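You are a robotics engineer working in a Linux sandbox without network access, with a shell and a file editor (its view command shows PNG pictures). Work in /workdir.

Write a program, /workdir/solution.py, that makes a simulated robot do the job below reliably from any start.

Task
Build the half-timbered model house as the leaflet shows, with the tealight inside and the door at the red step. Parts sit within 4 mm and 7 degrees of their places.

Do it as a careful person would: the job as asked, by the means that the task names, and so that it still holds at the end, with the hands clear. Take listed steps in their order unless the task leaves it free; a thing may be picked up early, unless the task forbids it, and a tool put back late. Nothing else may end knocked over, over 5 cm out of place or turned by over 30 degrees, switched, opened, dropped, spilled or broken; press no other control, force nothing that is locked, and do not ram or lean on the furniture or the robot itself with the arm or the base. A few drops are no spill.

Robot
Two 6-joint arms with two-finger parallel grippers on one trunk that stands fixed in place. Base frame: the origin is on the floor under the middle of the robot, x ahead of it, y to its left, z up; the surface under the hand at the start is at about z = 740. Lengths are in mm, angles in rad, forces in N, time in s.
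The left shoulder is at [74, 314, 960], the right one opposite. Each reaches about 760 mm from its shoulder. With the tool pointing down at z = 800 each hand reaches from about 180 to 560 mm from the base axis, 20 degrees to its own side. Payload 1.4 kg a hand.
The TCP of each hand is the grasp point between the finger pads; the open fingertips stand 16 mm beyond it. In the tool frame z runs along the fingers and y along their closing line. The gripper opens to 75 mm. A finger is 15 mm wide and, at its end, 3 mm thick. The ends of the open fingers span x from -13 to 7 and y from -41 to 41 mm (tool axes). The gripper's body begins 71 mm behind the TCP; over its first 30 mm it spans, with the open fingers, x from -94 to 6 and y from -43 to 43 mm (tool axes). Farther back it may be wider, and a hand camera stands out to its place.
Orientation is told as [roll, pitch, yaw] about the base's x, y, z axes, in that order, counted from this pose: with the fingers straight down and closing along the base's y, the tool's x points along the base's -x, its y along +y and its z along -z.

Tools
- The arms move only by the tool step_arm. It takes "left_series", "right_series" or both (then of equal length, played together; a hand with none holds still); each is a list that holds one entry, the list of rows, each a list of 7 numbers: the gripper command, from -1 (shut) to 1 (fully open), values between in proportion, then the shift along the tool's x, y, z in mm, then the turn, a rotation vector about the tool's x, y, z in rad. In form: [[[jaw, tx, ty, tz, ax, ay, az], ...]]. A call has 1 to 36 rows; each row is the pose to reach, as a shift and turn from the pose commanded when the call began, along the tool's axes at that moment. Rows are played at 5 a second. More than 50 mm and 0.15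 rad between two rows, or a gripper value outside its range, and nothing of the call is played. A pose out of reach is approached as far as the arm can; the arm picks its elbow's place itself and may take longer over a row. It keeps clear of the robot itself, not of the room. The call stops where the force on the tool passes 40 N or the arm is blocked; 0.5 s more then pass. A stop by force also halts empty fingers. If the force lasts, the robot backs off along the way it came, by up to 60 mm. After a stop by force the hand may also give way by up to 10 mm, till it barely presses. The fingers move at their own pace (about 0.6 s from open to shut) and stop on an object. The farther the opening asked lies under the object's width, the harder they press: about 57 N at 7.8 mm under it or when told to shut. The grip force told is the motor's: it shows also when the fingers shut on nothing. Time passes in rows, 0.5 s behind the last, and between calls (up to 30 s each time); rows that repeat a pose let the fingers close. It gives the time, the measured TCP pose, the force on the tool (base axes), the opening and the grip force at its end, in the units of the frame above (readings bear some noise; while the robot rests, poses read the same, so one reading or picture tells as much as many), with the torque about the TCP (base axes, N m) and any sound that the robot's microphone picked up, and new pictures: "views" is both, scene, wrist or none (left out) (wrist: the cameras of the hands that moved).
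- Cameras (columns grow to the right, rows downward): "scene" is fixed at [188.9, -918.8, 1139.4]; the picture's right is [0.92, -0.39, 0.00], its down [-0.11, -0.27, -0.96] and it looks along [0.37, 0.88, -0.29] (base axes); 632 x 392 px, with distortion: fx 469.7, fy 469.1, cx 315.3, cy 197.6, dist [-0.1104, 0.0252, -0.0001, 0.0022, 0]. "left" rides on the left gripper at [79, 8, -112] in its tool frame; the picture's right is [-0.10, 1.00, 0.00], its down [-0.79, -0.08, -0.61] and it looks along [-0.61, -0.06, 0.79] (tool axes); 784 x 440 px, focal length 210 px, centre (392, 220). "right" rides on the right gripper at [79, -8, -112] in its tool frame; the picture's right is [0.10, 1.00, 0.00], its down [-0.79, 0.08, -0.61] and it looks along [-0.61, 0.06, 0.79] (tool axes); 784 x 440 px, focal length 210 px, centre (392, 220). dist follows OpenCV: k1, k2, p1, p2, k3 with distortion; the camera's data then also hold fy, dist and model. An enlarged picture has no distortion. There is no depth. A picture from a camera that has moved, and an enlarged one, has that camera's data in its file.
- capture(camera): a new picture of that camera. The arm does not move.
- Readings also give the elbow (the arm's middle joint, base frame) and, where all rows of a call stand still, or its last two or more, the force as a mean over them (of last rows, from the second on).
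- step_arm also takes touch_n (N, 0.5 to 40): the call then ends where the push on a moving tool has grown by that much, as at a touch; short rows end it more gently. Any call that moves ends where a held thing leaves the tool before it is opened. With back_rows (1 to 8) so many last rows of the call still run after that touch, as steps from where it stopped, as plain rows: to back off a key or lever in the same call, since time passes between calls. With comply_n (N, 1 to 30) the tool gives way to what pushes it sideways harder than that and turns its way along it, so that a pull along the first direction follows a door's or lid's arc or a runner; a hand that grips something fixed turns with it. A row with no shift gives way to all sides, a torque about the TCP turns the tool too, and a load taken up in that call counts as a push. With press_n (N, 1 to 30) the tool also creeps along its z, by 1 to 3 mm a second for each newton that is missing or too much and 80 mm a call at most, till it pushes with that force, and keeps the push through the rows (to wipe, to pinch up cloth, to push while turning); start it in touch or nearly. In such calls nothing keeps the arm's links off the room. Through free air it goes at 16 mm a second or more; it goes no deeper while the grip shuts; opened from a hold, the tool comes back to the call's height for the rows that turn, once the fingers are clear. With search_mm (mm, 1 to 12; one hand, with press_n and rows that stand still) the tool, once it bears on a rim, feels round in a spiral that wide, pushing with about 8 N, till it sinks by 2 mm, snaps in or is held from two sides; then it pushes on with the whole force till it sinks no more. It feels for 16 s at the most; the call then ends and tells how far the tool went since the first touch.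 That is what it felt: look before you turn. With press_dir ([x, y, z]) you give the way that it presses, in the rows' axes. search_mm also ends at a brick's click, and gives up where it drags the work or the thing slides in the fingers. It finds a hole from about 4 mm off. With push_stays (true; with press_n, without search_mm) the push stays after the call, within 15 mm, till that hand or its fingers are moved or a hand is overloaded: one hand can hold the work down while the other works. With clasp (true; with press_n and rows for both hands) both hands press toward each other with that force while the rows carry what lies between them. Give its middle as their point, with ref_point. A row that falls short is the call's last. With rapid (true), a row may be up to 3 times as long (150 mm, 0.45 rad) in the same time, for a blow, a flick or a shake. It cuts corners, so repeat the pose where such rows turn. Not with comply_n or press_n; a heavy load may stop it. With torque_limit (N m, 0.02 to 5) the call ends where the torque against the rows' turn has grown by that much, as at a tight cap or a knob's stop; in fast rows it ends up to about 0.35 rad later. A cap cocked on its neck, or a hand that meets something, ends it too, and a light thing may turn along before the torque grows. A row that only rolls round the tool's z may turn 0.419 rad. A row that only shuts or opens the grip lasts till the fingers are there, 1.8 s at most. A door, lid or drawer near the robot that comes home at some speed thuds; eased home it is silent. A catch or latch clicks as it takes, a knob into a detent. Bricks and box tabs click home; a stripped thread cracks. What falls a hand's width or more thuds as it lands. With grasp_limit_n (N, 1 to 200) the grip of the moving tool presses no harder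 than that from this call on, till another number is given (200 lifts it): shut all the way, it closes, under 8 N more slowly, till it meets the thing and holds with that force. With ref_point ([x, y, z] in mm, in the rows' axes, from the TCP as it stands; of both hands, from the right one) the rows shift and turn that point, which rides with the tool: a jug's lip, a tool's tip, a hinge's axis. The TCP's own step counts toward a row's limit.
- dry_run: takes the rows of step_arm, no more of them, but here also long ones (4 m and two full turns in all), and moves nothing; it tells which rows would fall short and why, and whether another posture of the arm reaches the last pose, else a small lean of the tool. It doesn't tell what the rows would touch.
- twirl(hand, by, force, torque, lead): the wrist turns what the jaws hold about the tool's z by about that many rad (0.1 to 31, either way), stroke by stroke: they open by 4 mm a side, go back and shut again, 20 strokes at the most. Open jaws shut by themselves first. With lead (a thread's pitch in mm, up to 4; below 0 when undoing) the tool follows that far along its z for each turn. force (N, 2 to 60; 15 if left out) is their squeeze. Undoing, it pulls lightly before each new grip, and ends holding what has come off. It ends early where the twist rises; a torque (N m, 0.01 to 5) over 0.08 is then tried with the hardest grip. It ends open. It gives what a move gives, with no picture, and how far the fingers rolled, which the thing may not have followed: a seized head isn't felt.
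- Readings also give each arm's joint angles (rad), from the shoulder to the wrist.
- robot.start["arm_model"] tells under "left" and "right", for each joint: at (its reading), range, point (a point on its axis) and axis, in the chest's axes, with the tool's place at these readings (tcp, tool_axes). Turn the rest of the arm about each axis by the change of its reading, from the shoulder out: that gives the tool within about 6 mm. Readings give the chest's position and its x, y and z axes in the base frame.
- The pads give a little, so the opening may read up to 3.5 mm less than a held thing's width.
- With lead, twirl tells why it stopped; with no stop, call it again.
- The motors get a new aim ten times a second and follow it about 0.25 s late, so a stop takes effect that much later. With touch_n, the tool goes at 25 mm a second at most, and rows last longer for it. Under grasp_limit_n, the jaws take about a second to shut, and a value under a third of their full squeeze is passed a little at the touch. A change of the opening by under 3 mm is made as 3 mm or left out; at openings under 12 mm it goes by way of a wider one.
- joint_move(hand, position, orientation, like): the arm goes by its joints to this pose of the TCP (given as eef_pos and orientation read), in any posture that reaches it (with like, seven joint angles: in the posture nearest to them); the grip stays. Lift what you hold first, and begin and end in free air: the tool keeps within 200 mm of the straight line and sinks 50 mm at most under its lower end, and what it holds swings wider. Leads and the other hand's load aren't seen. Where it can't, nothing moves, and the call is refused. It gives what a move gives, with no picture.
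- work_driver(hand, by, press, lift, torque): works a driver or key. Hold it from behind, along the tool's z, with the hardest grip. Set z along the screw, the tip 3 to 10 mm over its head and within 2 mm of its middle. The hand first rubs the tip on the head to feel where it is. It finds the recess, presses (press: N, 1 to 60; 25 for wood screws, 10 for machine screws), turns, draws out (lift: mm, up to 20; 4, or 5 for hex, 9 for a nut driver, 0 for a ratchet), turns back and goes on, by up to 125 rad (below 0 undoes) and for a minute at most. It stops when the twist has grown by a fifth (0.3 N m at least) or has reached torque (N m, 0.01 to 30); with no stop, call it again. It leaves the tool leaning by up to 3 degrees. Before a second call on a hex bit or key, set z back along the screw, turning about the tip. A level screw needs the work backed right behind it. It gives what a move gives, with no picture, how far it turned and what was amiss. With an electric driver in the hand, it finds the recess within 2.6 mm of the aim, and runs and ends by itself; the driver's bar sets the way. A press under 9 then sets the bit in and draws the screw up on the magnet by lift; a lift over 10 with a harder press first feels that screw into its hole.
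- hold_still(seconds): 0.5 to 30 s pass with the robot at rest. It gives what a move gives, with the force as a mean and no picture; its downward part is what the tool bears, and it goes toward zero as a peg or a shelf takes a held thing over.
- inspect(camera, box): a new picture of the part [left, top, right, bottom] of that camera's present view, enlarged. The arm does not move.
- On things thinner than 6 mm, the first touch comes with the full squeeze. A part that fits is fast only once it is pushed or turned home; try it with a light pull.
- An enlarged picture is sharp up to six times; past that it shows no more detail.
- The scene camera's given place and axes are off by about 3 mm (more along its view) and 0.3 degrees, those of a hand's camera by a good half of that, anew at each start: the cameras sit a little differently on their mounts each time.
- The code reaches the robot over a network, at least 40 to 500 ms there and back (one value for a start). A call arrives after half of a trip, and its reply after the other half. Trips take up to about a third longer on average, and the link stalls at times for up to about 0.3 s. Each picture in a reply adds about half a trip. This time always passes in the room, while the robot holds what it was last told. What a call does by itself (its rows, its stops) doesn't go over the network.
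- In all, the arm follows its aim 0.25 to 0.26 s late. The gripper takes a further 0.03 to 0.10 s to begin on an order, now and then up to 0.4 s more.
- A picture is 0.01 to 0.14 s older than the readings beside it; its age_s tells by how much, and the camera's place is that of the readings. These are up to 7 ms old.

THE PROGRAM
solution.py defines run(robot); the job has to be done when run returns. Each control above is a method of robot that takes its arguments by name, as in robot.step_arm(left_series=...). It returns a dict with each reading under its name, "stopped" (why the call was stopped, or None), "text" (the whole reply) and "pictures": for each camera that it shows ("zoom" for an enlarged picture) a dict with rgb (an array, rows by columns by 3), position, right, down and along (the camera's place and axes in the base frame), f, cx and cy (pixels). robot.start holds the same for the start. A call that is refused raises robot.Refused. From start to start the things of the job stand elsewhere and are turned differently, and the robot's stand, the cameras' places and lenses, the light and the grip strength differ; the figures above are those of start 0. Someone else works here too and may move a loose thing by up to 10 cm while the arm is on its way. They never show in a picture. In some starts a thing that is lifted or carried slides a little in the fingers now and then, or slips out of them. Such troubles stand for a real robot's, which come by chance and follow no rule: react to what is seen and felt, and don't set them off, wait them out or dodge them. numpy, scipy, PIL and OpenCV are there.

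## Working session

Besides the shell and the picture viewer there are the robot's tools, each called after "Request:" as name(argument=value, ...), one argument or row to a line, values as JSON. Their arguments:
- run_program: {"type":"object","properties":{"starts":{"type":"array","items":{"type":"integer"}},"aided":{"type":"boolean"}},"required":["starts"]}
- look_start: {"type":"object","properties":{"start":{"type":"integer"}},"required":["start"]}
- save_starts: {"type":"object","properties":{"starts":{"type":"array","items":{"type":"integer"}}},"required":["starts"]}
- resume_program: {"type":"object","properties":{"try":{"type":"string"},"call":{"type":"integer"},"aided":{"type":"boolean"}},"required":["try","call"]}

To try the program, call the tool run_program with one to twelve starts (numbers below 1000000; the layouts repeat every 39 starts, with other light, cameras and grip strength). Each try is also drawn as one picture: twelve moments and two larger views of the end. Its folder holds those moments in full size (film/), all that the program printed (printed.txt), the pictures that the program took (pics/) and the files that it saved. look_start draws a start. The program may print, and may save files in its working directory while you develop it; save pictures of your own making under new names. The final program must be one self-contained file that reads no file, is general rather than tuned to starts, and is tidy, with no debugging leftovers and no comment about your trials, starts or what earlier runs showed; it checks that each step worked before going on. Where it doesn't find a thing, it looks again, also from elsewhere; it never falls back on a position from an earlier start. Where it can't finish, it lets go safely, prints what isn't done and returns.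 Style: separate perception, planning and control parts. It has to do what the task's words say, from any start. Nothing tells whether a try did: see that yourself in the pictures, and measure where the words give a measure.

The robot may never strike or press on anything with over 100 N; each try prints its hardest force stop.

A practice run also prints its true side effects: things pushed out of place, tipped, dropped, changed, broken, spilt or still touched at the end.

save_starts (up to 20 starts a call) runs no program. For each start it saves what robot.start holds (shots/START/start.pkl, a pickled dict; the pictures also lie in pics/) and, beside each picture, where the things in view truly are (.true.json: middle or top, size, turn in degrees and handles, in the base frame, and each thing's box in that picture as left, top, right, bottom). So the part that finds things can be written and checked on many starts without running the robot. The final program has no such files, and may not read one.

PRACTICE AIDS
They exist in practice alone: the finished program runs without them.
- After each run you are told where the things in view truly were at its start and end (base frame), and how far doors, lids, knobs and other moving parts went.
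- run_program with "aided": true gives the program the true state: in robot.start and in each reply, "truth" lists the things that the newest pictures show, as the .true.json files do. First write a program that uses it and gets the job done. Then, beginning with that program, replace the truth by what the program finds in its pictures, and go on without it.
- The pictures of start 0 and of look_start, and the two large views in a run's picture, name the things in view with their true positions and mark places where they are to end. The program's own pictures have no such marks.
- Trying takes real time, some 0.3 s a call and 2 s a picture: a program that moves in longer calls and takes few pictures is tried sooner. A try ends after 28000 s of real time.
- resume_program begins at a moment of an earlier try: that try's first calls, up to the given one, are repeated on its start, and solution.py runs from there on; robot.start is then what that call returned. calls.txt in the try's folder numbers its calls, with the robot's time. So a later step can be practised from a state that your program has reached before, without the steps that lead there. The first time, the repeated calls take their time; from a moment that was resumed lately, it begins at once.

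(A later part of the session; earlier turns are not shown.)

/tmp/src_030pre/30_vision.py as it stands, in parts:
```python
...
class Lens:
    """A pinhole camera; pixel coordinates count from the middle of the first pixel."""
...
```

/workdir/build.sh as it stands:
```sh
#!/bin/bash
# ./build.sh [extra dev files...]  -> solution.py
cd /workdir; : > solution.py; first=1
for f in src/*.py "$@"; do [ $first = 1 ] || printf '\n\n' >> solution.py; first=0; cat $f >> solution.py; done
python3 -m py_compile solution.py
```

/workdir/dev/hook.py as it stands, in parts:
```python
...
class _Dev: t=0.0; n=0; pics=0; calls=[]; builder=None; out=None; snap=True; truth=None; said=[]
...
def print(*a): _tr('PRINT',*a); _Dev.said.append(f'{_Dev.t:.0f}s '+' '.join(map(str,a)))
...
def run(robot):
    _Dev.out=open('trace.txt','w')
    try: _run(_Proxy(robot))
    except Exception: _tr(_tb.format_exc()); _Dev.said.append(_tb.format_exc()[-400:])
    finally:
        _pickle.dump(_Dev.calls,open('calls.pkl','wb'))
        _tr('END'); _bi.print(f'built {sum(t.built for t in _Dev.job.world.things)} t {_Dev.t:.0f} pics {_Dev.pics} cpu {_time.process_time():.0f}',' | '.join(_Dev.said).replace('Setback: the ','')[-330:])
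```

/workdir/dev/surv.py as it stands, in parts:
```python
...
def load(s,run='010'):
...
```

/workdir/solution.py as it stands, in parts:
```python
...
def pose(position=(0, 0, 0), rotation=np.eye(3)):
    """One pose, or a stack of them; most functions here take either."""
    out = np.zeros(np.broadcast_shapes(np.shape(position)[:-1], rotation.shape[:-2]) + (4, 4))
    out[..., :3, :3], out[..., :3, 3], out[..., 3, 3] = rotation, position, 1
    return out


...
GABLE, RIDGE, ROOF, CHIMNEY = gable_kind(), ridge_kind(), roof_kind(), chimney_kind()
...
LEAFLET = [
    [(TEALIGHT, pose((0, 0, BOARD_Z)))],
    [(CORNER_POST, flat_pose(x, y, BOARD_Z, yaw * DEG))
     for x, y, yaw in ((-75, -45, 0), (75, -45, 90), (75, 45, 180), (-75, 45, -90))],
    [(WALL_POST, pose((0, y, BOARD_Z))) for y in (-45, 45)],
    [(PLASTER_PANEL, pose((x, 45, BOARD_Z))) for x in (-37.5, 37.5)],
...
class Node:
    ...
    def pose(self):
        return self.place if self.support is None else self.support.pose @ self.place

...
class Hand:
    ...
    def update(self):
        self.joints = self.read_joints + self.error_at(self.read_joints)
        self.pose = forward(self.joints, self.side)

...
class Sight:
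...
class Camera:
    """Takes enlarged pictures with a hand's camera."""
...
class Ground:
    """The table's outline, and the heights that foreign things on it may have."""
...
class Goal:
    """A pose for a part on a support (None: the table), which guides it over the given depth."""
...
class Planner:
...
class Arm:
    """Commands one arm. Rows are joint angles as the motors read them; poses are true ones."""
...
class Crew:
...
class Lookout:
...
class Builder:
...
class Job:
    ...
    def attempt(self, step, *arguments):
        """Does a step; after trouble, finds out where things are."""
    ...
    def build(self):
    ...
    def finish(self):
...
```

```bash
cd /workdir; cat src/00_head.py src/10_geometry.py; sed -n 1,25p dev/plan.py
```

```text
"""Builds the half-timbered model house with two camera-guided arms."""

import os

os.environ.setdefault("OPENBLAS_NUM_THREADS", "1")

import contextlib
import functools
import heapq
import itertools

import cv2
import numpy as np
from scipy.optimize import linear_sum_assignment, linprog
from scipy.sparse.csgraph import dijkstra
from scipy.spatial.transform import Rotation

# ======================================================================
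# Geometry: poses are 4 x 4 matrices, lengths mm, angles rad
# ======================================================================

DEG = np.pi / 180
UP = np.array([0.0, 0.0, 1.0])


def rot_about(axis, angle):
    i, j = (axis + 1) % 3, (axis + 2) % 3
    out = np.zeros(np.shape(angle) + (3, 3))
    out[..., axis, axis] = 1
    out[..., i, i] = out[..., j, j] = np.cos(angle)
    out[..., j, i] = np.sin(angle)
    out[..., i, j] = -out[..., j, i]
    return out


rot_x, rot_y, rot_z = (functools.partial(rot_about, axis) for axis in range(3))


def rot_exp(vector):
    return cv2.Rodrigues(np.array(vector, float))[0]


def rot_log(matrix):
    return Rotation.from_matrix(matrix).as_rotvec()


def pose(position=(0, 0, 0), rotation=np.eye(3)):
    """One pose, or a stack of them; most functions here take either."""
    out = np.zeros(np.broadcast_shapes(np.shape(position)[:-1], rotation.shape[:-2]) + (4, 4))
    out[..., :3, :3], out[..., :3, 3], out[..., 3, 3] = rotation, position, 1
    return out


def flat_pose(x, y, z, yaw):
    return pose((x, y, z), rot_z(yaw))


def inverse(t):
    back = np.swapaxes(t[..., :3, :3], -1, -2)
    return pose(-(back @ t[..., :3, 3:])[..., 0], back)


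def apply(t, points):
    moved = np.asarray(points, float) @ np.swapaxes(t[..., :3, :3], -1, -2)
    return moved + (t[..., None, :3, 3] if np.ndim(points) > 1 else t[..., :3, 3])


def shifted(t, offset):
    return pose(t[..., :3, 3] + offset, t[..., :3, :3])


def turned_about(t, point, rotation):
    return pose(point, rotation) @ shifted(t, -np.asarray(point))


def twist_pose(twist):
    """The pose of a small motion given as shift and rotation vector."""
    return pose(twist[:3], rot_exp(twist[3:]))


def pose_twist(t):
    return np.r_[t[:3, 3], rot_log(t[:3, :3])]


def blend(a, b, share):
    turn = rot_exp(share * rot_log(a[:3, :3].T @ b[:3, :3]))
    return pose(a[:3, 3] + share * (b[:3, 3] - a[:3, 3]), a[:3, :3] @ turn)


def gap(a, b):
    """Distance and angle between two poses."""
    cos = (np.trace(a[:3, :3].T @ b[:3, :3]) - 1) / 2
    return np.linalg.norm(a[:3, 3] - b[:3, 3]), np.arccos(np.clip(cos, -1, 1))


def skew(v):
    return np.array([[0, -v[2], v[1]], [v[2], 0, -v[0]], [-v[1], v[0], 0]])


def adjoint(t):
    """Takes a twist in the frame t to the frame that t is given in."""
    out = np.zeros((6, 6))
    out[:3, :3] = out[3:, 3:] = t[:3, :3]
    out[:3, 3:] = skew(t[:3, 3]) @ t[:3, :3]
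    return out


def yaw_of(t):
    return np.arctan2(t[1, 0] - t[0, 1], t[0, 0] + t[1, 1])


def wrap(angle, period=2 * np.pi):
    return (angle + period / 2) % period - period / 2


def unit(v):
    return v / np.maximum(np.linalg.norm(v, axis=-1, keepdims=True), 1e-12)


def spread(*deviations):
    """A diagonal covariance."""
    return np.diag(np.square(np.hstack(deviations).astype(float)))


class Solid:
    """A convex body spanned between two outlines with equally many corners."""

    def __init__(self, lower, upper, colour):
        n = len(lower)
        self.corners = np.vstack([lower, upper]).astype(float)
        self.colour = colour
        faces = [list(range(n)), list(range(n, 2 * n))]
        faces += [[i, (i + 1) % n, n + (i + 1) % n, n + i] for i in range(n)]
        middle = self.corners.mean(0)
        planes, self.faces = [], faces
        for face in faces:
            ring = self.corners[face] - self.corners[face].mean(0)
            normal = unit(np.cross(ring, np.roll(ring, -1, 0)).sum(0))
            normal *= np.sign(normal @ (self.corners[face].mean(0) - middle))
            planes.append(np.r_[normal, (self.corners[face] @ normal).max()])
        self.planes = np.array(planes)
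        self.edges = []  # two corners and the two faces that meet there
        for i in range(n):
            j = (i + 1) % n
            self.edges += [(i, j, 0, 2 + i), (n + i, n + j, 1, 2 + i), (j, n + j, 2 + i, 2 + j)]


def prism(outline, low, high, colour, axis=2):
    """An outline in the other two axes, drawn out along one axis."""
    outline = np.array(outline, float)
    return Solid(np.insert(outline, axis, low, 1), np.insert(outline, axis, high, 1), colour)


def rectangle(x0, x1, y0, y1):
    return [(x0, y0), (x1, y0), (x1, y1), (x0, y1)]


def circle(radius, x=0.0, y=0.0, sides=16):
    angles = np.arange(sides) * 2 * np.pi / sides
    radius = radius * (1 + (np.pi / sides) ** 2 / 3)
    return np.c_[x + radius * np.cos(angles), y + radius * np.sin(angles)]


def block(x0, x1, y0, y1, z0, z1, colour):
    return prism(rectangle(x0, x1, y0, y1), z0, z1, colour)


def taper(lower, upper, z0, z1, colour):
    return Solid(np.insert(np.array(lower, float), 2, z0, 1),
                 np.insert(np.array(upper, float), 2, z1, 1), colour)


class Shape:
    """A union of solids, with points along the edges that a camera can see on it."""

    def __init__(self, solids, round_about_z=False):
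        self.solids, self.round_about_z = solids, round_about_z
        self.planes = np.vstack([s.planes for s in solids])
        counts = [len(s.planes) for s in solids]
        self.first = np.r_[0, np.cumsum(counts)[:-1]]
        self.colours = np.array([s.colour for s in solids])
        self.corners = np.vstack([s.corners for s in solids])
        self.low, self.high = self.corners.min(0), self.corners.max(0)
        self.middle = (self.low + self.high) / 2
        self.radius = np.linalg.norm(self.corners - self.middle, axis=1).max()

    def depths(self, points):
        """How far each point lies outside each solid (a lower bound; below 0 inside)."""
        heights = points @ self.planes[:, :3].T - self.planes[:, 3]
        return np.maximum.reduceat(heights, self.first, axis=1)

    def cast(self, origin, rays):
        """Where rays first meet the shape, in ray lengths, and the colour there."""
        slope = (rays @ self.planes[:, :3].T).astype(np.float32)
        slope[np.abs(slope) < 1e-9] = 1e-9
        reach = (self.planes[:, 3] - self.planes[:, :3] @ origin).astype(np.float32) / slope
        enter = np.maximum.reduceat(np.where(slope < 0, reach, -np.inf), self.first, axis=1)
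        leave = np.minimum.reduceat(np.where(slope > 0, reach, np.inf), self.first, axis=1)
        enter[(enter > leave) | (enter < 0)] = np.inf
        nearest = enter.argmin(1)
        return enter[np.arange(len(rays)), nearest], self.colours[nearest]

    def outline(self):
        """Edge points: place, direction, the normals beside them and the length that each stands for."""
        rows = []
        for solid in self.solids:
            for a, b, left, right in solid.edges:
                span = solid.corners[b] - solid.corners[a]
                length = np.linalg.norm(span)
                if length < 0.5:
                    continue
                count = max(1, int(length / 0.8))
                points = solid.corners[a] + np.outer((np.arange(count) + 0.5) / count, span)
                same = np.r_[span / length, solid.planes[left, :3], solid.planes[right, :3], length / count]
                rows.append(np.c_[points, np.tile(same, (count, 1))])
        rows = np.vstack(rows)
        across = np.cross(rows[:, 3:6], rows[:, 6:9])
        buried = np.ones(len(rows), bool)
        for angle in (np.arange(8) + 0.5) * np.pi / 4:
            probe = rows[:, :3] + 0.2 * (np.cos(angle) * rows[:, 6:9] + np.sin(angle) * across)
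            buried &= self.depths(probe).min(1) < 0
        rows = rows[~buried]
        _, single = np.unique(np.round(rows[:, :3] / 0.25 + 0.137), axis=0, return_index=True)
        return rows[np.sort(single)]

    def probes(self):
        """Points along the edges, close enough together to find where two shapes meet."""
        points = [np.linspace(s.corners[a], s.corners[b], int(np.linalg.norm(s.corners[a] - s.corners[b]) / 7) + 2)
                  for s in self.solids for a, b, _, _ in s.edges]
        points = np.unique(np.round(np.vstack(points), 1), axis=0)
        return points[self.depths(points).min(1) > -0.5]

    def skin(self):
        """Points strewn over the surface: place, normal, colour and the area that each stands for."""
        rng, rows = np.random.default_rng(0), []
        for solid in self.solids:
            for face, plane in zip(solid.faces, solid.planes):
                first, *rest = solid.corners[face]
                for b, c in zip(rest, rest[1:]):
                    area = np.linalg.norm(np.cross(b - first, c - first)) / 2
                    count = int(area / 25) + 1
                    points = rng.dirichlet([1, 1, 1], count) @ np.array([first, b, c])
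                    rows.append(np.c_[points, np.tile(np.r_[plane[:3], solid.colour, area / count], (count, 1))])
        rows = np.vstack(rows)
        return rows[self.depths(rows[:, :3] + 0.005 * rows[:, 3:6]).min(1) > 0]

    def cover(self):
        """A few points that stand for the whole surface."""
        points = np.vstack([self.corners, self.probes, self.skin[:, :3]])
        return points[np.unique(np.floor(points / 16), axis=0, return_index=True)[1]]


class Group:
    """Shapes that are taken as one rigid body, each with its pose in the group's frame."""

    def __init__(self, members):
        self.members = members
        self.round_about_z = all(shape.round_about_z for shape, _ in members)
        self.corners = np.vstack([apply(place, shape.corners) for shape, place in members])

    def posed(self, place):
        return [(shape, place @ inner) for shape, inner in self.members]

    def gather(self, name, vectors):
        """The members' rows of this name in the group's frame; the last column tells the member."""
        blocks = []
        for number, (shape, place) in enumerate(self.members):
            rows = getattr(shape, name).copy()
            for k in range(0, 3 * vectors + 3, 3):
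                rows[:, k:k + 3] = rows[:, k:k + 3] @ place[:3, :3].T
            rows[:, :3] += place[:3, 3]
            blocks.append(np.c_[rows, np.full(len(rows), number)])
        return np.vstack(blocks)

    def outline(self):
        return self.gather("outline", 3)

    def skin(self):
        return self.gather("skin", 1)
exec(open('/workdir/dev/surv.py').read().split("if __name__")[0])
KINDS={k.name:k for k in globals().values() if isinstance(k,Kind)}
class P(pickle.Pickler):
    def persistent_id(s,o): return o.name if isinstance(o,Kind) else '#'+o.__name__ if isinstance(o,type) and o.__module__==Kind.__module__ else None
class U(pickle.Unpickler):
    def persistent_load(s,n): return globals()[n[1:]] if n[0]=='#' else KINDS[n]
def world(s):
    f=f'/workdir/cache/w{s}.pkl'
    if not os.path.exists(f):
        W,V=load(s); S,out=survey(W,V); G=Ground(S,V); G.outlooks=None; P(open(f,'wb')).dump((W,G))
    W,G=U(open(f,"rb")).load()
    for t in W.things: t.__dict__.pop("built",0); t.seat=None; t.futile=set(); t.haunts=[]; t.fumbles=0
    return W,G
def lean(T): return np.arccos(-T[2,2])/DEG
def dry(s,verbose=True):
    W,G=world(s); PL=Planner(W); PL.ground=G; plinth=W.things[0]; t0=time.time()
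    for h in W.hands: PL.waiting[h]=np.array([-.8,0,1.4,1.4,1.57,0])
    f=lambda p:'(%d,%d,%d)'%(p[0,3],p[1,3],yaw_of(p)/DEG); p0=plinth.pose; rng=np.random.default_rng(s); acts=''
    def shove(sh):
        tw=pose_twist(sh.path[-1]); sh.thing.place=sh.thing.pose@twist_pose(tw*np.r_[1+rng.normal(size=2)*.1,0,0,0,1+rng.normal()*.15])
        if verbose: print('  shove',sh.thing.kind.name,sh.hand.name,f(sh.thing.pose),'lean %.0f'%lean(sh.tools[0]))
    for _ in range(14):
        mv,site=plan_site(PL,plinth)
        if verbose: print('site',f(site),f'{time.time()-t0:.1f}')
        if mv is None: break
```

```bash
cd /workdir && cat src/56_shove.py
```

```text
# ======================================================================
# Planning: shoving a thing over the table, with the shut fingertips or with a stick
# ======================================================================

SHOVE_LENGTHS = (40.0, 85.0)
SHOVE_SHARES = np.linspace(0, 1, 7)
SHOVE_GAP = 4.0  # from the fingertips to the wall before they push
YAW_STEPS = 48
TIPS = np.vstack([finger.outline[finger.outline[:, 2] > -35][::2, :3] for finger in FINGERS.values()])
SHOVE_REACH = 735.0
MOST_FETCH_TRIES, MOST_FETCH_PLACES = 1500, 80
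TIGHT_ALLOWANCE = 2.5
AWKWARD = 5.0  # a taking that costs more is worth a shove first
LANE = Shape([block(-40, 220, -90, 90, -10, 100, HAND)])  # the room that a leaning hand needs before a part


class Pusher:
    """What shoves: the shut fingertips of either hand, or the foot of a post that one hand holds as a stick."""

    def __init__(self, hand=None, kind=None, place=None):
        self.hand, self.stick = hand, [(kind.hull, place)] if hand else []
        self.tips = np.vstack([TIPS] + [apply(inner, shape.probes) for shape, inner in self.stick])
        self.reach = SHOVE_REACH + (120 if hand else 30)
        leans = range(0, 91, 10) if hand else (*range(-10, 41, 10), 46, 51, 55, 58, 61)
        self.turns = np.array([rot_y(-lean * DEG) @ rot_x(tilt * DEG) @ rot_z(roll * DEG) @ FINGERS_DOWN
                               for lean in leans for tilt in (-20, 0, 20) for roll in (-90, -70, -45, 0, 45, 70, 90)])


FINGERTIPS = Pusher()


def spot_of(places):
    return places[..., 0, 3] + 1j * places[..., 1, 3]


def pose_key(spots, yaws):
    """Equal for poses on the table that are nearly the same."""
    return np.round(spots / 16) + 100 * np.round(yaws % (2 * np.pi) / (8 * DEG))


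def remoteness(places):
    return np.maximum(reach_to(spot_of(places)) - 560, 0) / 14


def reach_to(spots):
    """How far positions, given as complex numbers, lie from the nearer arm."""
    return np.minimum(*(np.abs(spots - complex(*arm_base(side)[:2])) for side in (-1, 1)))


class Shoves:
    """Where each shove takes a kind of thing, in its own frame: positions as complex numbers, and yaws."""

    def __init__(self, kind):
        foot = kind.hull.corners[kind.hull.corners[:, 2] < kind.hull.low[2] + 0.1]
        radius = 0.85 * np.linalg.norm(foot[:, :2], axis=1).max()  # at which the table's friction acts
        rows = [(*shove, length * np.clip(radius / 45, 0.55, 1)) for shove in kind.shoves for length in SHOVE_LENGTHS]
        self.points, self.headings, self.walls, self.highest, self.lengths = (np.array(column, float) for column in zip(*rows))
        self.contacts = contacts = self.points[:, 0] + 1j * self.points[:, 1]
        ways = np.exp(1j * self.headings)
        spins = (contacts.conj() * ways).imag / radius ** 2 + 1e-9
        self.yaws = np.outer(spins * self.lengths / np.abs(ways + 1j * spins * contacts), SHOVE_SHARES)
        self.spots = (ways / (1j * spins))[:, None] * (np.exp(1j * self.yaws) - 1)
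        self.paths = pose(np.stack([self.spots.real, self.spots.imag, 0 * self.yaws], -1), rot_z(self.yaws))

    def efforts(self, numbers, gaps):
        return 0.5 + self.lengths[numbers] / 400 + np.maximum(30 - gaps, 0) / 40


shoves_for = functools.cache(Shoves)


class Shove:
    """One hand's shove. The thing's path and the tool's poses are given in the thing's first frame."""

    def __init__(self, hand, thing, number, tools, tip, approach, retreat):
        self.hand, self.thing, self.contact = hand, thing, number // len(SHOVE_LENGTHS)
        self.path, self.tools, self.tip = shoves_for(thing.kind).paths[number], tools, tip
        self.approach, self.retreat, self.cost = approach, retreat, np.inf
        self.drags = not shoves_for(thing.kind).walls[number]


def shove_tools(hand, pusher, kind, place, number):
    """For each turn of the tool: its poses along a shove, the same drawn back from the wall, and its touching point."""
    shoves = shoves_for(kind)
    path = place @ shoves.paths[number]
    contacts = apply(path, shoves.points[number])
    ways = path[:, :3, :3] @ rot_z(shoves.headings[number])[:, 0]
    outward = contacts[0] - arm_base(hand.side)
    turns = rot_z(np.arctan2(outward[1], outward[0])) @ pusher.turns
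    points = pusher.tips @ np.swapaxes(turns, 1, 2)
    lowest = points[..., 2].min(1)
    ahead = np.where(points[..., 2] <= lowest[:, None] + shoves.walls[number], points @ ways[0], -np.inf)
    touching = ahead > ahead.max(1, keepdims=True) - 1
    touch = (points * touching[..., None]).sum(1) / touching.sum(1)[:, None]
    low = touch[:, 2] - lowest < shoves.highest[number]
    tools = pose(contacts[:, None] - np.c_[touch[:, :2], lowest][low], turns[low])
    return tools, shifted(tools, 1.5 * UP - SHOVE_GAP * ways[:, None]), np.einsum("ni,nij->nj", touch[low], turns[low])


def rough_shove_costs(room, tools):
    costs = np.maximum(station_costs(room, tools[0], UP, 0), station_costs(room, tools[-1], UP, 0))
    return costs + 1.5 * (1 + tools[0, :, 2, 2]) / (1 - np.cos(45 * DEG))


def hand_for_shove(rooms, thing, place, number, pusher=FINGERTIPS):
    """The best way to carry out a shove on a thing at a given pose; None if neither hand can."""
    shoves, options = shoves_for(thing.kind), []
    for room in rooms:
        distance = np.linalg.norm((apply(place, shoves.points[number]) - arm_base(room.hand.side))[:2])
        futile = (room.hand, number // len(SHOVE_LENGTHS)) in thing.futile
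        if distance > pusher.reach or futile or pusher.hand not in (None, room.hand):
            continue
        tools, apart, tips = shove_tools(room.hand, pusher, thing.kind, place, number)
        costs = rough_shove_costs(room, tools)
        options += [(costs[k], room, tools[:, k], apart[:, k], tips[k]) for k in np.flatnonzero(np.isfinite(costs))]
    for _, room, tools, apart, tip in sorted(options, key=lambda option: option[0])[:12]:
        movers = hand_bodies(0) + pusher.stick
        if min(clearance(movers, tools, room.bodies), room.floor_clearance(movers[2:], tools)) > 5:
            places = place @ shoves.paths[number]
            legs = [empty_leg(room, Body(thing.kind.hull, places[k]), apart[k], [(0.0, 0.0)], pusher.stick) for k in (0, -1)]
            if np.isfinite(legs[0].cost + legs[1].cost):
                return Shove(room.hand, thing, number, inverse(place) @ np.r_[apart[:1], tools[1:]], tip, *legs)
    return None


class Leeway:
    """How much room a kind of thing has on the table, at each position and yaw."""

    def __init__(self, free, kind):
        corners = cv2.convexHull(np.float32(kind.hull.corners[:, :2]))[:, 0] @ (1, 1j)
        rim = np.concatenate([np.linspace(a, b, int(abs(b - a) / 16) + 2) for a, b in zip(corners, np.roll(corners, 1))])
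        size, maps = int(np.abs(rim).max() / CELL) + 1, []
        for yaw in np.arange(YAW_STEPS) * 2 * np.pi / YAW_STEPS:
            cells, kernel = np.round(rim * np.exp(1j * yaw) / CELL) + size * (1 + 1j), np.zeros((2 * size + 1,) * 2, np.uint8)
            kernel[cells.real.astype(int), cells.imag.astype(int)] = 1
            maps.append(cv2.erode(np.uint8(np.minimum(free, 255)), kernel))
        self.maps = np.array(maps)

    def at(self, spots, yaws):
        cells = cells_of(np.stack([spots.real, spots.imag], -1))
        steps = np.rint(yaws * YAW_STEPS / (2 * np.pi)).astype(int) % YAW_STEPS
        return self.maps[steps, cells[..., 0], cells[..., 1]].astype(float)


class Outcomes:
    """Places to which a few shoves bring a thing, each with its effort and the shoves that lead there."""

    def __init__(self, thing, leeway, firsts, rounds, region):
        shoves, self.thing = shoves_for(thing.kind), thing
        spots, yaws = np.array([complex(*thing.pose[:2, 3])]), np.array([yaw_of(thing.pose)])
        efforts, self.routes = np.zeros(1), np.full((1, rounds), -1)
        least_gap, frontier = min(leeway.at(spots, yaws)[0] - 3, 15), np.zeros(1, int)
        for step in range(rounds):
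            parents, numbers = (grid.ravel() for grid in np.meshgrid(frontier, firsts if step == 0 else range(len(shoves.spots))))
            new_spots = spots[parents, None] + np.exp(1j * yaws[parents, None]) * shoves.spots[numbers, 2::2]
            new_yaws = yaws[parents, None] + shoves.yaws[numbers, 2::2]
            gaps = leeway.at(new_spots, new_yaws).min(1)
            new_efforts = efforts[parents] + shoves.efforts(numbers, gaps)
            touched = reach_to(spots[parents] + np.exp(1j * yaws[parents]) * shoves.contacts[numbers])
            new_efforts += np.maximum(touched - SHOVE_REACH + 30, 0) / 40
            good = np.flatnonzero((gaps >= least_gap) & region(new_spots[:, -1]) & ((touched < SHOVE_REACH) | (step == 0)))
            good = good[np.argsort(new_efforts[good])]
            known, routes = len(spots), self.routes[parents[good]]
            routes[:, step] = numbers[good]
            spots, yaws, efforts = np.r_[spots, new_spots[good, -1]], np.r_[yaws, new_yaws[good, -1]], np.r_[efforts, new_efforts[good]]
            kept = np.sort(np.unique(pose_key(spots, yaws), return_index=True)[1])
            spots, yaws, efforts, self.routes = spots[kept], yaws[kept], efforts[kept], np.r_[self.routes, routes][kept]
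            frontier = np.random.default_rng(0).permutation(np.arange(known, len(kept)))[:1200]
        self.places = pose(np.c_[spots.real, spots.imag, np.full(len(spots), thing.pose[2, 3])], rot_z(yaws))
        self.efforts, self.gaps = efforts, leeway.at(spots, yaws)

    def sweep(self, number):
        """The poses through which the thing passes on the way to one of the places."""
        places = [self.thing.pose]
        for shove in self.routes[number][self.routes[number] >= 0]:
            places += list(places[-1] @ shoves_for(self.thing.kind).paths[shove, 2::2])
        return np.array(places)


def possible_shoves(rooms, thing):
    return {number: shove for number in range(len(shoves_for(thing.kind).spots))
            if (shove := hand_for_shove(rooms, thing, thing.pose, number))}


def rough_ease(rooms, kind, places):
    """A guess at what it costs to get a part from each of these places."""
    grips = grips_for(kind)
    tools = places[:, None] @ grips.tools[grips.usual]
    taking = np.min([(station_costs(room, tools, UP, 0) + grips.costs[grips.usual]).min(1) for room in rooms], 0)
    return np.minimum(taking, 5 + remoteness(places))


def plan_fetch(planner, thing, pusher=FINGERTIPS, stuck=False):
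    """The first of some shoves that bring a part to where it is easier to take; None if there are none.

    Stuck, the part can't be moved on from where it is, even if it can be taken there.
    """
    if thing.support is not None or thing.pose[2, 2] < 0.99 or not thing.kind.shoves:
        return None
    kind, rooms = thing.kind, [planner.room(hand, [thing]) for hand in planner.world.hands]
    shoves, leeway = shoves_for(kind), Leeway(planner.free_table(planner.standing([thing]), 0), kind)
    least_gap = min(leeway.at(spot_of(thing.pose), yaw_of(thing.pose)) - 3, 15)
    queue, order, seen = [], itertools.count(), set()

    def taking_cost(place):
        return min(Takings(room, kind, place, 0.0).least_cost() for room in rooms)

    def go_on_from(place, effort, first):
        spots, yaws = spot_of(place) + np.exp(1j * yaw_of(place)) * shoves.spots[:, 2::2], yaw_of(place) + shoves.yaws[:, 2::2]
        gaps = leeway.at(spots, yaws).min(1)
        numbers = np.flatnonzero(gaps >= least_gap)
        efforts = effort + shoves.efforts(numbers, gaps[numbers])
        for number, after, ease in zip(numbers, efforts, rough_ease(rooms, kind, place @ shoves.paths[numbers, -1])):
            heapq.heappush(queue, (after + ease, next(order), after, place, number, first))

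    present, best = taking_cost(thing.pose), None
    least = min(np.inf if stuck else present, OUT_OF_REACH + remoteness(thing.pose))
    go_on_from(thing.pose, 0.7, None)
    for _ in range(MOST_FETCH_TRIES):
        if not queue or queue[0][0] > least or len(seen) > MOST_FETCH_PLACES:
            break
        _, _, effort, before, number, first = heapq.heappop(queue)
        place = before @ shoves.paths[number, -1]
        key = pose_key(spot_of(place), yaw_of(place) * (not kind.shape.round_about_z))
        if key not in seen and (shove := hand_for_shove(rooms, thing, before, number, pusher)):
            seen.add(key)
            go_on_from(place, effort, first or shove)
            taking = taking_cost(place)
            cost = effort + min(taking if taking < present - 1 else np.inf, OUT_OF_REACH + remoteness(place))
            if cost < least:
                best = first or shove
                least = best.cost = cost
    return best


class Raking:
    """A hand takes a post, and shoves a part with it."""

    def __init__(self, thing, post, taking):
        self.thing, self.post, self.taking = thing, post, taking


def plan_raking(planner, thing):
    """How to bring a part nearer that the fingers can't get at; None if no post helps."""
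    grips, ways, best = grips_for(CORNER_POST), {}, (np.inf, None)
    for post in planner.world.things:
        if post.kind is CORNER_POST and post.known and not post.built:
            for takings, number in itertools.product(planner.takings(post), np.flatnonzero(grips.plain & (grips.pads[:, 2] > 65))):
                if np.isfinite(takings.costs[number]) and np.isfinite((taking := takings.check(number)).cost):
                    ways.setdefault((taking.hand, round(taking.grip[2, 0], 2)), []).append(Raking(thing, post, taking))
    for raking in (min(alike, key=lambda each: each.taking.cost) for alike in ways.values()):
        if shove := plan_fetch(planner, thing, Pusher(raking.taking.hand, CORNER_POST, inverse(raking.taking.grip))):
            best = min(best, (shove.cost + raking.taking.cost, raking), key=lambda each: each[0])
    return best[1]


def plan_unblocking(planner, thing):
    """A move that takes a loose part out from between an arm and a part that it can't get at; None if there is none."""
    spot = thing.pose[:3, 3]
    home = min((arm_base(hand.side) - spot for hand in planner.world.hands), key=np.linalg.norm)
    lane = Body(LANE, flat_pose(*spot[:2], TABLE_Z, np.arctan2(home[1], home[0])))
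    loose = [each for each in planner.loose_parts()
             if each is not thing and clearance([(each.kind.hull, np.eye(4))], each.pose[None], [lane]) < 0]
    for each in sorted(loose, key=lambda each: gap(each.pose, thing.pose)[0]):
        if move := planner.clearing(each, [lane]) or plan_fetch(planner, each):
            return move
    return None
```

```bash
cd /workdir && cat > dev/resume.py <<'EOF'
# ---------------- development only: go on from a saved state ----------------
import glob as _glob
_DIR,_CALL='/workdir/runs/029_start207',529
class _U(_pickle.Unpickler):
    def persistent_load(s,n): return globals()[n[1:]] if n[0]=='#' else {k.name:k for k in globals().values() if isinstance(k,Kind)}[n]
def _run(robot):
    cv2.setNumThreads(1)
    f=f'{_DIR}/state/{_CALL:04d}.pkl'
    W,_,waiting,arms,cams=_U(open(f,'rb')).load()
    G=next(g for x in sorted(_glob.glob(_DIR+'/state/*.pkl'))[::-1] if x<=f and (g:=_U(open(x,'rb')).load()[1])); G.outlooks=[]
    Ground.add=lambda *a:None
    crew=Crew.__new__(Crew); crew.world=W; crew.arms={}; crew.cameras={}
    for h in W.hands:
        a=Arm.__new__(Arm); a.robot,a.world,a.hand=robot,W,h; vars(a).update(arms[h.name]); crew.arms[h]=a
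        c=Camera.__new__(Camera); c.arm,c.robot,c.world,c.hand=a,robot,W,h; c.mount=cams[h.name][0]; c.full=Lens(*cams[h.name][1:]); crew.cameras[h]=c
    crew.planner,crew.rng=Planner(W),np.random.default_rng(1); crew.planner.ground=G; crew.planner.waiting=waiting
    L=Lookout.__new__(Lookout); L.crew,L.world,L.cameras,L.sight=crew,W,crew.cameras,Sight(W)
    j=Job.__new__(Job); j.crew,j.world,j.planner,j.lookout,j.builder=crew,W,crew.planner,L,Builder(crew,L)
    j.plinth,j.setbacks=W.things[0],0
    j.goals=[(kind,Goal(j.plinth,place,kind.depth,True)) for step in LEAFLET for kind,place in step]
    _Dev.job=j; _Dev.n=_CALL
    lost=min((t for t in W.things if t.kind is GABLE),key=lambda t:t.pose[1,3])
    j.attempt(L.search,lost)
    globals()['MOST_SITE_STEPS']=0
    j.build(); j.finish()
EOF
./build.sh dev/hook.py dev/resume.py && mkdir -p /tmp/rt && cd /tmp/rt && cat > t.py <<'EOF'
import sys,pickle,glob,numpy as np,cv2
g={'__name__':'sol'}; import types; m=types.ModuleType('sol'); sys.modules['sol']=m
exec(compile(open('/workdir/solution.py').read(),'solution.py','exec'),m.__dict__)
calls={c['n']:c for c in pickle.load(open('/workdir/runs/029_start207/calls.pkl','rb'))}
class R:
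    class Refused(Exception): pass
    start={}; n=529
    def __getattr__(s,name):
        def f(**k):
            s.n+=1; c=calls[s.n]; print(s.n,name,c['name'],k.get('box'),c['args'].get('box'))
            if s.n>531: raise RuntimeError('enough')
            d=m._U(open(f'/workdir/runs/029_start207/snap/{s.n:04d}.pkl','rb')).load()[2]; d['rgb']=cv2.imdecode(d['rgb'],1)
            return dict(c['reply'],pictures={'zoom':d})
        return f
m.run(R())
EOF
python3 t.py 2>&1 | tail -12 | cut -c1-400; grep -v " fit " trace.txt | cut -c1-150 | head -12; sed -n 1,40p /workdir/src/30_vision.py
```

```text
530 inspect inspect [138, 0, 348, 118] [138, 0, 348, 118]
531 inspect inspect [0, 0, 417, 234] [0, 0, 417, 234]
532 step_arm step_arm None None
built 15 t 0 pics 2 cpu 13 lf.robot.step_arm(**{self.hand.name + "_series": [series]}, **options)
  File "solution.py", line 3541, in call
    try: r=getattr(s._r,name)(**k)
           ~~~~~~~~~~~~~~~~~~^^^^^
  File "/tmp/rt/t.py", line 11, in f
    if s.n>531: raise RuntimeError('enough')
                ^^^^^^^^^^^^^^^^^^^^^^^^^^^^
RuntimeError: enough

   0.0 c529 SEARCH gable (311,-97,858 y-102)
   0.0 c530   view left zoom 3.7
   0.0 c531   view right zoom 1.9
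   0.0 c531 Traceback (most recent call last):
  File "solution.py", line 3610, in run
    try: _run(_Proxy(robot))
         ~~~~^^^^^^^^^^^^^^^
  File "solution.py", line 3639, in _run
    j.attempt(L.search,lost)
    ~~~~~~~~~^^^^^^^^^^^^^^^
  File "solution.py", line 3556, in g
    r=f(*a,**k)
# ======================================================================
# Perception: fitting a known shape to the edges in a picture
# ======================================================================

LOG_COLOURS = np.log(np.array(list(COLOURS.values()), float) + 10)
FIT_FLOOR = spread([0.12] * 3, [0.12 * DEG] * 3)  # what no picture tells better
RANGE_FLOOR = 0.005  # likewise for a distance from the camera, as a share of it


class Lens:
    """A pinhole camera; pixel coordinates count from the middle of the first pixel."""

    def __init__(self, f, centre, size):
        self.f, self.centre, self.size = f, centre, size

    def project(self, points):
        return self.f * points[..., :2] / np.maximum(points[..., 2:], 1e-3) + self.centre

    def rays(self, pixels):
        return np.c_[(pixels - self.centre) / self.f, np.ones(len(pixels))]

    def shows(self, pixels, margin=3):
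        u, v = pixels[..., 0], pixels[..., 1]
        return (u > margin) & (v > margin) & (u < self.size[0] - 1 - margin) & (v < self.size[1] - 1 - margin)


class Picture(Lens):
    def __init__(self, data):
        self.rgb = np.ascontiguousarray(data["rgb"])
        super().__init__(float(data["f"]), np.array([data["cx"], data["cy"]]) - 0.5, np.array(self.rgb.shape[1::-1]))
        axes = np.c_[data["right"], data["down"], data["along"]]
        self.told = pose(data["position"], Rotation.from_matrix(axes).as_matrix())
        self.light = cv2.GaussianBlur(self.rgb.astype(np.float32) + 10, (0, 0), 0.7)
        self.logs = np.log(self.light)


def sample(image, pixels):
    grid = np.ascontiguousarray(pixels, np.float32)
    return cv2.remap(image, grid, None, cv2.INTER_LINEAR, borderMode=cv2.BORDER_REPLICATE)
```

```bash
cd /workdir && cat dev/all.sh; sed -n 1,6p dev/lib.py; (nice dev/all.sh $(seq 0 38) > /tmp/all_030.txt 2>&1 &)
```

```text
#!/bin/bash
# dev/all.sh N...: planning dry runs, only the notable items
cd /workdir; a=(); b=(); i=0; for s in "$@"; do ((i++%2)) && b+=($s) || a+=($s); done
(python3 dev/plan.py ${a[@]} - > /tmp/pa.txt 2>&1 & python3 dev/plan.py ${b[@]} - > /tmp/pb.txt 2>&1; wait)
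cat /tmp/pa.txt /tmp/pb.txt | sort -n | sed -E 's/ [a-z]{2}[LR][0-3]( |$)/ /g;s/ [a-z]{2}[LR][0-3]( |$)/ /g;s/ [a-z]{2}[LR][0-3]( |$)/ /g;s/ [0-9.]+s \|/ |/' | cut -c1-220
import sys,pickle
np_=__import__('numpy'); np_.set_printoptions(suppress=True,linewidth=180,precision=3)
for f in ('src/00_head.py','dev/geometry_old.py','dev/models.py','dev/vision_old.py'): exec(compile(open('/workdir/'+f).read(),f,'exec'))
TABLE_SHAPE=Shape([block(-2000,2000,-2000,2000,-30,0,TABLE)])
def draw(pic,fit,sc=1,im=None):
    if im is None: im=cv2.resize(pic.rgb[...,::-1],None,fx=sc,fy=sc,interpolation=cv2.INTER_CUBIC); im=(255*(im/255.)**0.7).astype(np.uint8)
```

Request:
resume_program(
  try="029_start207",
  call=529,
)

```text
start 207: the program ran to its end; ended at 1596 s after 271 calls; force stops 0; side effects: none; picture: runs/030_start207/film.png
truly, at the start (base frame, mm): house plinth middle [345.0, 2.0, 754.0], turned -108.0 degrees; electric tealight middle [554.0, 79.0, 756.0], turned 176.0 degrees; corner post middle [337.0, 471.0, 803.0], turned -2.0 degrees; corner post middle [389.0, 469.0, 803.0], turned -92.0 degrees; corner post middle [441.0, 467.0, 803.0], turned -2.0 degrees; corner post middle [335.0, 420.0, 803.0], turned -92.0 degrees; wall post middle [387.0, 417.0, 797.0], turned -2.0 degrees; wall post middle [439.0, 415.0, 797.0], turned -92.0 degrees; door panel middle [406.0, 311.0, 783.0], turned -93.0 degrees; window panel middle [400.0, 203.0, 783.0], turned -93.0 degrees; plaster panel middle [452.0, 308.0, 783.0], turned -93.0 degrees; plaster panel middle [446.0, 200.0, 783.0], turned -93.0 degrees; brick panel middle [498.0, 306.0, 783.0], turned -93.0 degrees; brick panel middle [492.0, 198.0, 783.0], turned -93.0 degrees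; timber frame middle [443.0, -264.0, 747.0], turned -1.0 degrees; house gable middle [359.0, -422.0, 777.0], turned 97.0 degrees
truly, at the end (base frame, mm): house plinth middle [333.0, -24.0, 754.0], turned -103.0 degrees; electric tealight middle [332.0, -24.0, 780.0], turned 97.0 degrees; corner post middle [305.0, 59.0, 810.0], turned -103.0 degrees; corner post middle [360.0, -107.0, 810.0], turned 76.0 degrees; corner post middle [272.0, -88.0, 810.0], turned -13.0 degrees; corner post middle [393.0, 40.0, 810.0], turned 167.0 degrees; wall post middle [288.0, -14.0, 804.0], turned -102.0 degrees; wall post middle [377.0, -34.0, 804.0], turned -102.0 degrees; door panel middle [296.0, 23.0, 803.0], turned 77.0 degrees; window panel middle [280.0, -51.0, 803.0], turned -101.0 degrees; plaster panel middle [368.0, -71.0, 803.0], turned -102.0 degrees; brick panel middle [349.0, 49.0, 803.0], turned 167.0 degrees; brick panel middle [317.0, -98.0, 803.0], turned -13.0 degrees; timber frame middle [333.0, -25.0, 849.0], turned -102.0 degrees; house gable middle [316.0, -97.0, 894.0], turned 77.0 degrees; house gable middle [350.0, 49.0, 894.0], turned 78.0 degrees
built 20 t 1596 pics 83 cpu 185 1464s right arm stopped: stopped in row 10 (right hand): the held thing left the tool; the commanded pose is now the measured one. | 1596s The house is built.
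```

```bash
cd /workdir; grep -E "SHOVE|TAKE|SET|PRINT|SEARCH|FOUND|STOPPED|DONE" runs/030_start207/trace.txt | cut -c1-150 | uniq -f2; cat /tmp/all_030.txt | cut -c1-150
```

```text
   0.0 c529 SEARCH gable (311,-97,858 y-102)
1151.6 c578 FOUND gable (314,-84,869 y79) up [-1.0 0.0 -0.1]
1151.6 c578 TAKE gable right (314,-84,869 y79) cost 3.5 lean 5 slack 0 grip [-12.7 45.0 6.0] cpu 103
1175.8 c585 TAKE OVER gable left (398,-79,1090 y9) cost 6.3 grip [0.0 0.0 58.0]
1194.8 c594 SET gable (243,374,740 y155) cost 0.2 lean 40 REST
1215.4 c603 DONE gable [0.4 0.3 0.0][0.0 0.0 0.1]
1215.4 c603 TAKE gable left (242,374,740 y156) cost 0.2 lean 10 slack 0 grip [0.0 0.0 50.0] cpu 111
1230.3 c610 SET gable (278,148,740 y116) cost 0.1 lean 10 REST
1242.3 c617 DONE gable [-1.1 2.0 0.0][0.0 0.0 0.1]
1242.3 c617 TAKE gable right (277,146,740 y116) cost 1.2 lean 10 slack 0 grip [0.0 20.0 48.0] cpu 112
1262.8 c627 SET gable (311,-97,858 y78) cost 0.1 lean 9 
1290.4 c642 DONE gable [-0.2 -0.3 0.0][-0.0 0.2 0.2]
1290.4 c642 TAKE ridge beam left (604,-30,746 y-33) cost 0.7 lean 40 slack 0 grip [0.0 0.0 12.0] cpu 125
1313.8 c653 SET ridge beam (328,-23,924 y-102) cost 0.3 lean 40 
1358.8 c675 DONE ridge beam [-0.3 0.4 0.3][0.3 0.4 0.1]
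1358.8 c675 TAKE roof half left (638,322,745 y-97) cost 0.8 lean 30 slack 0 grip [0.0 -4.7 19.0] cpu 145
1382.6 c685 SET roof half (396,568,745 y-4) cost 0.2 lean 30 REST
1395.6 c692 DONE roof half [1.4 1.4 0.0][0.0 0.0 0.0]
1395.6 c692 TAKE roof half left (397,569,745 y-4) cost 0.1 lean 10 slack 0 grip [0.0 -4.7 16.5] cpu 146
1408.9 c701 SET roof half (289,-14,900 y-102) cost 0.2 lean 35 
1435.2 c715 DONE roof half [-0.3 0.7 -0.2][0.4 -0.0 -0.2]
1435.2 c715 TAKE roof half right (633,-210,745 y-89) cost 0.8 lean 30 slack 0 grip [0.0 -4.7 19.0] cpu 160
1461.0 c726 SET roof half (490,-520,745 y-18) cost 0.4 lean 30 REST
1464.0 c727 STOPPED stopped in row 10 (right hand): the held thing left the tool; the commanded pose is now the measured one
1464.0 c727 PRINT Setback: the right arm stopped: stopped in row 10 (right hand): the held thing left the tool; the commanded pose is now the measured
1464.0 c727 SEARCH roof half (538,-432,818 y-50)
1465.3 c730 FOUND roof half (527,-396,745 y-73) up [-0.0 -0.0 1.0]
1465.3 c730 TAKE roof half right (527,-396,745 y-73) cost 0.1 lean 0 slack 0 grip [0.0 -4.7 16.5] cpu 163
1481.2 c740 SET roof half (538,-487,745 y-8) cost 0.1 lean 0 REST
1494.9 c748 DONE roof half [0.7 -0.1 0.0][0.0 0.0 -0.1]
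1494.9 c748 TAKE roof half right (539,-487,745 y-8) cost 1.7 lean 50 slack 0 grip [0.0 -4.7 19.0] cpu 164
1512.5 c758 SET roof half (368,-31,899 y78) cost 0.4 lean 5 
1540.5 c773 DONE roof half [0.2 0.2 0.3][-0.1 -0.2 0.2]
1540.5 c773 TAKE chimney right (681,-388,740 y-117) cost 0.7 lean 40 slack 0 grip [0.0 0.0 31.0] cpu 176
1561.4 c783 SET chimney (328,-24,946 y-12) cost 0.2 lean 40 
1587.8 c798 DONE chimney [0.9 0.9 0.1][0.8 -0.2 0.2]
1596.3 c800 PRINT The house is built.
0: (399,57,151)->(344,89,171) l | plL1 gaR1 riR5 15s
1: (468,72,-84)->(348,51,-11) llrll | plL1 gaR2 32s
2: (449,59,-30)->(396,93,-13) l | plL1 gaR9~45 riL7~45 ro>L1 16s
3: (419,6,-83)->(341,47,-74) lr | plL1 gaR2 ro>R1 ro>R1 ro-s ro>L1 23s
4: (456,-27,-85)->(320,72,-94) rrl | rake(0,30s)r plL1 brL1~3 gaR8~45 riL4 55s
5: (356,12,72)->(328,-4,178) llllrrlr | plL1 gaR1 42s
6: (436,16,-95)->(301,36,-90) ll | teL4 plL1 gaR8~45 ro>L2 17s
7: (437,-89,26)->(335,-98,1) rrl | plL1 gaR3~15 21s
8: (378,-23,15)->(342,-19,3) ll | plL1 gaR0 18s
9: (432,125,-8)->(359,113,-1) l | plL1 gaR8~45 riL4~15 15s
10: (463,-90,-94)->(356,-80,-13) rrlrr | plL1 gaR1 ro-s ro-s 35s
11: (373,-45,107)->(314,71,99) rrll | plL1 gaR1 ri>R5 ro>R1 24s
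12: (347,1,-107)->(329,-32,-103) l | plL1 gaR1 ro>L1 ro>R1 13s
13: (356,4,-160)->(354,-16,-170) l | plL1 gaR5~15 11s
14: (475,-27,-94)->(330,35,-14) llrrlr | plL1 gaR7~45 33s
15: (469,18,-90)->(383,24,-16) [ti][ri]llrrll | plL1 gaR1 43s
16: (377,-117,-164)->(334,-90,176) rr | plL1 gaR3 riR7~45 ro>L3 19s
17: (427,-4,99)->(370,-29,175) lrrl | plL1 gaR8~45 riR4 25s
18: (471,110,-89)->(348,158,-51) [ri]lll | plL1 gaR1 ro-s ro-s 29s
19: (315,-31,18)->(343,-45,-1) lr | plL1 gaR1 16s
20: (500,-78,-91)->(352,108,-66) rrrrl | plL1 brL1~3 brL3~3 ro>L2 ro>R1 32s
21: (264,91,-98)->(264,91,-98)  | plL1 gaR5~30 ga>R0 ro>L5~15 14s
22: (371,-99,-34)->(335,-75,-17) lrr | plL1 gaR5~30 ro>R2 ro-s ro>L4~15 24s
23: (464,5,-92)->(343,-5,-9) [ri]llrrlr | plL1 gaR1 37s
24: (406,153,177)->(329,104,179) ll | plL1 gaR1 ro-s ro>L2 22s
25: (438,-8,-177)->(353,8,167) rl | plL1 gaR1 ri>R4 17s
26: (509,-25,-92)->(315,66,-74) [ti][ri]rrll | te-s rake(0,70s)rrr plL1 brL1~3 brL2~3 ro>R1 ro-s ro-s ro>L2 136s
27: (376,51,158)->(347,66,168) l | plL1 ga-s ro-s ro>L2 17s
28: (491,8,-96)->(337,52,-72) [ri]rlr | plL1 gaR3~15 ro>R1 ro-s 28s
29: (317,76,-94)->(327,69,-82) ll | plL1 gaR2 ro>R1 ro>L1 17s
30: (382,-65,164)->(341,-46,166) r | plL1 gaR1 riR4~15 ro>L5~15 13s
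31: (461,-16,0)->(388,5,-10) r | rake(0,10s)rr plL1 gaR1 riR5~30 ro>L1 25s
32: (574,-96,-88)->(329,-62,-91) [ti]rrrrl | rake(-20,8s)rrr teR4 plL1 gaR6~30 riR7~45 ro-s ro>R2 ro-s ro>L2 50s
33: (493,11,-96)->(333,-2,-10) [ga][ri]llrl | plL1 gaR0 ro-s ro-s 42s
34: (308,-5,152)->(336,-24,-172) lll | plL1 gaR1 21s
35: (431,27,-17)->(359,25,-6) l | plL1 gaR4~15 ro-s ro>L2 ch-s 16s
36: (409,-52,172)->(339,-40,172) rr | plL1 gaR0 21s
37: (467,76,169)->(381,71,176) [ri]l | plL1 gaR1 ro-s ro>L2 21s
38: (420,106,-107)->(412,87,-155) ll | plL1 gaR5~15 ga>R0 riL7~45 26s
```

View /workdir/runs/030_start207/film.png

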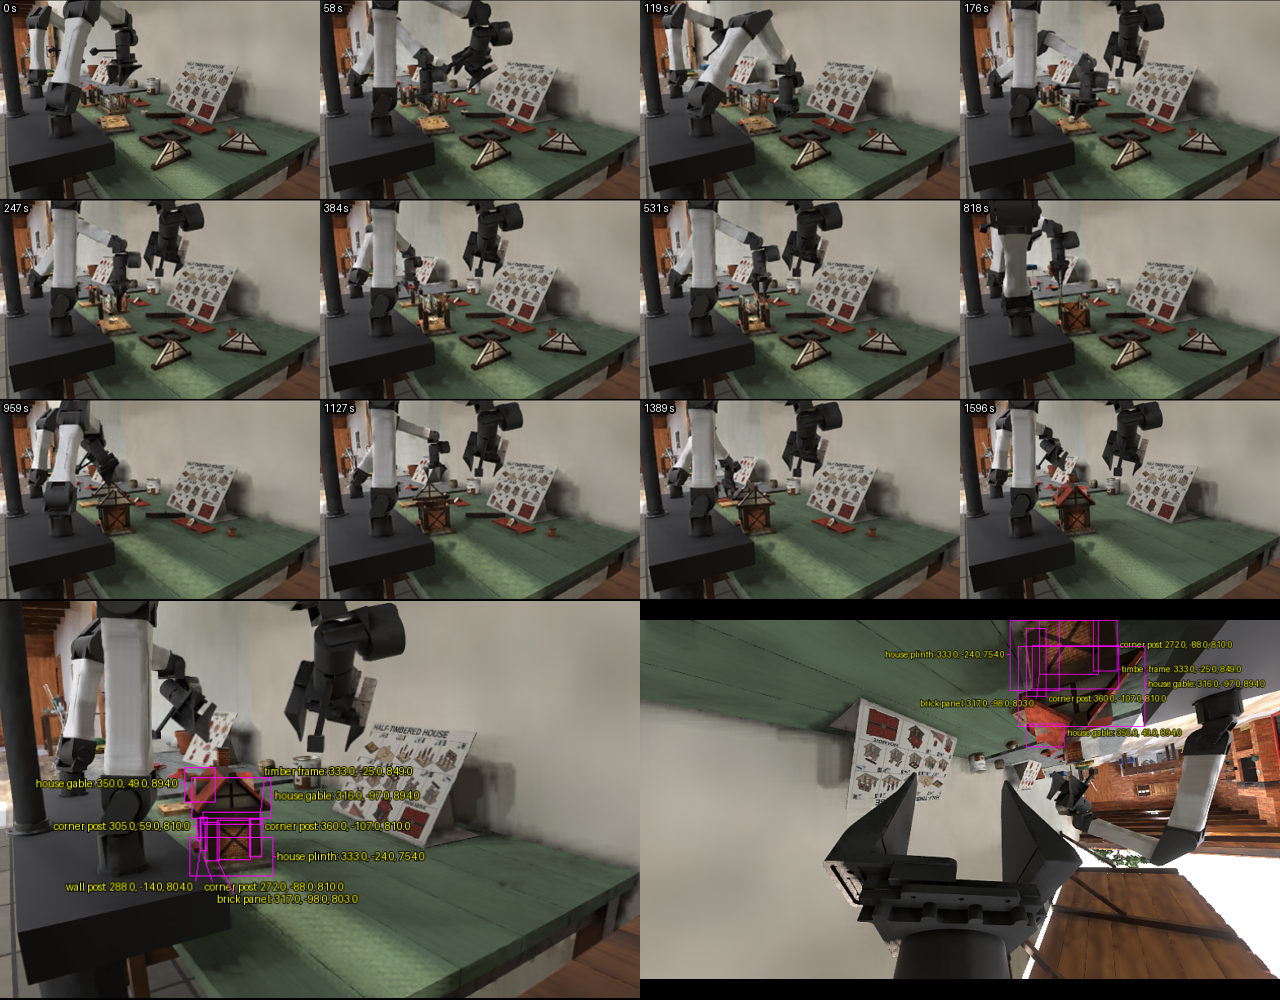

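```bash
cd /workdir && ./build.sh && rm -rf /tmp/src_031 && cp -r src /tmp/src_031 && cp solution.py /tmp/solution_031.py
wc -l solution.py; md5sum solution.py; grep -n -i -E "open\(|pickle|truth|debug|trial|_Dev|TODO|print\(" solution.py | cut -c1-140
python3 - <<'EOF'
import ast,re
s=open('/workdir/solution.py').read(); t=ast.parse(s)
names=[]
for n in ast.walk(t):
    if isinstance(n,(ast.FunctionDef,ast.ClassDef)): names.append(n.name)
for n in t.body:
    if isinstance(n,ast.Assign):
        for g in n.targets: names+=[x.id for x in ast.walk(g) if isinstance(x,ast.Name)]
print('unused:',[n for n in set(names) if len(re.findall(r'\b'+n+r'\b',s))<2])
print('longest line',max(map(len,s.split('\n'))))
EOF
```

```text
3523 solution.py
44aafca54af9805d3c68db7b21df9c62  solution.py
1099:    """An arm's readings, and its offsets, flex and play, which lead from them to the truth."""
3420:            print(f"Setback: {trouble}.")
3515:        print("Not built in: " + ", ".join(kind.name for kind, _ in left) + "." if left else "The house is built.")
unused: ['run']
longest line 146
```

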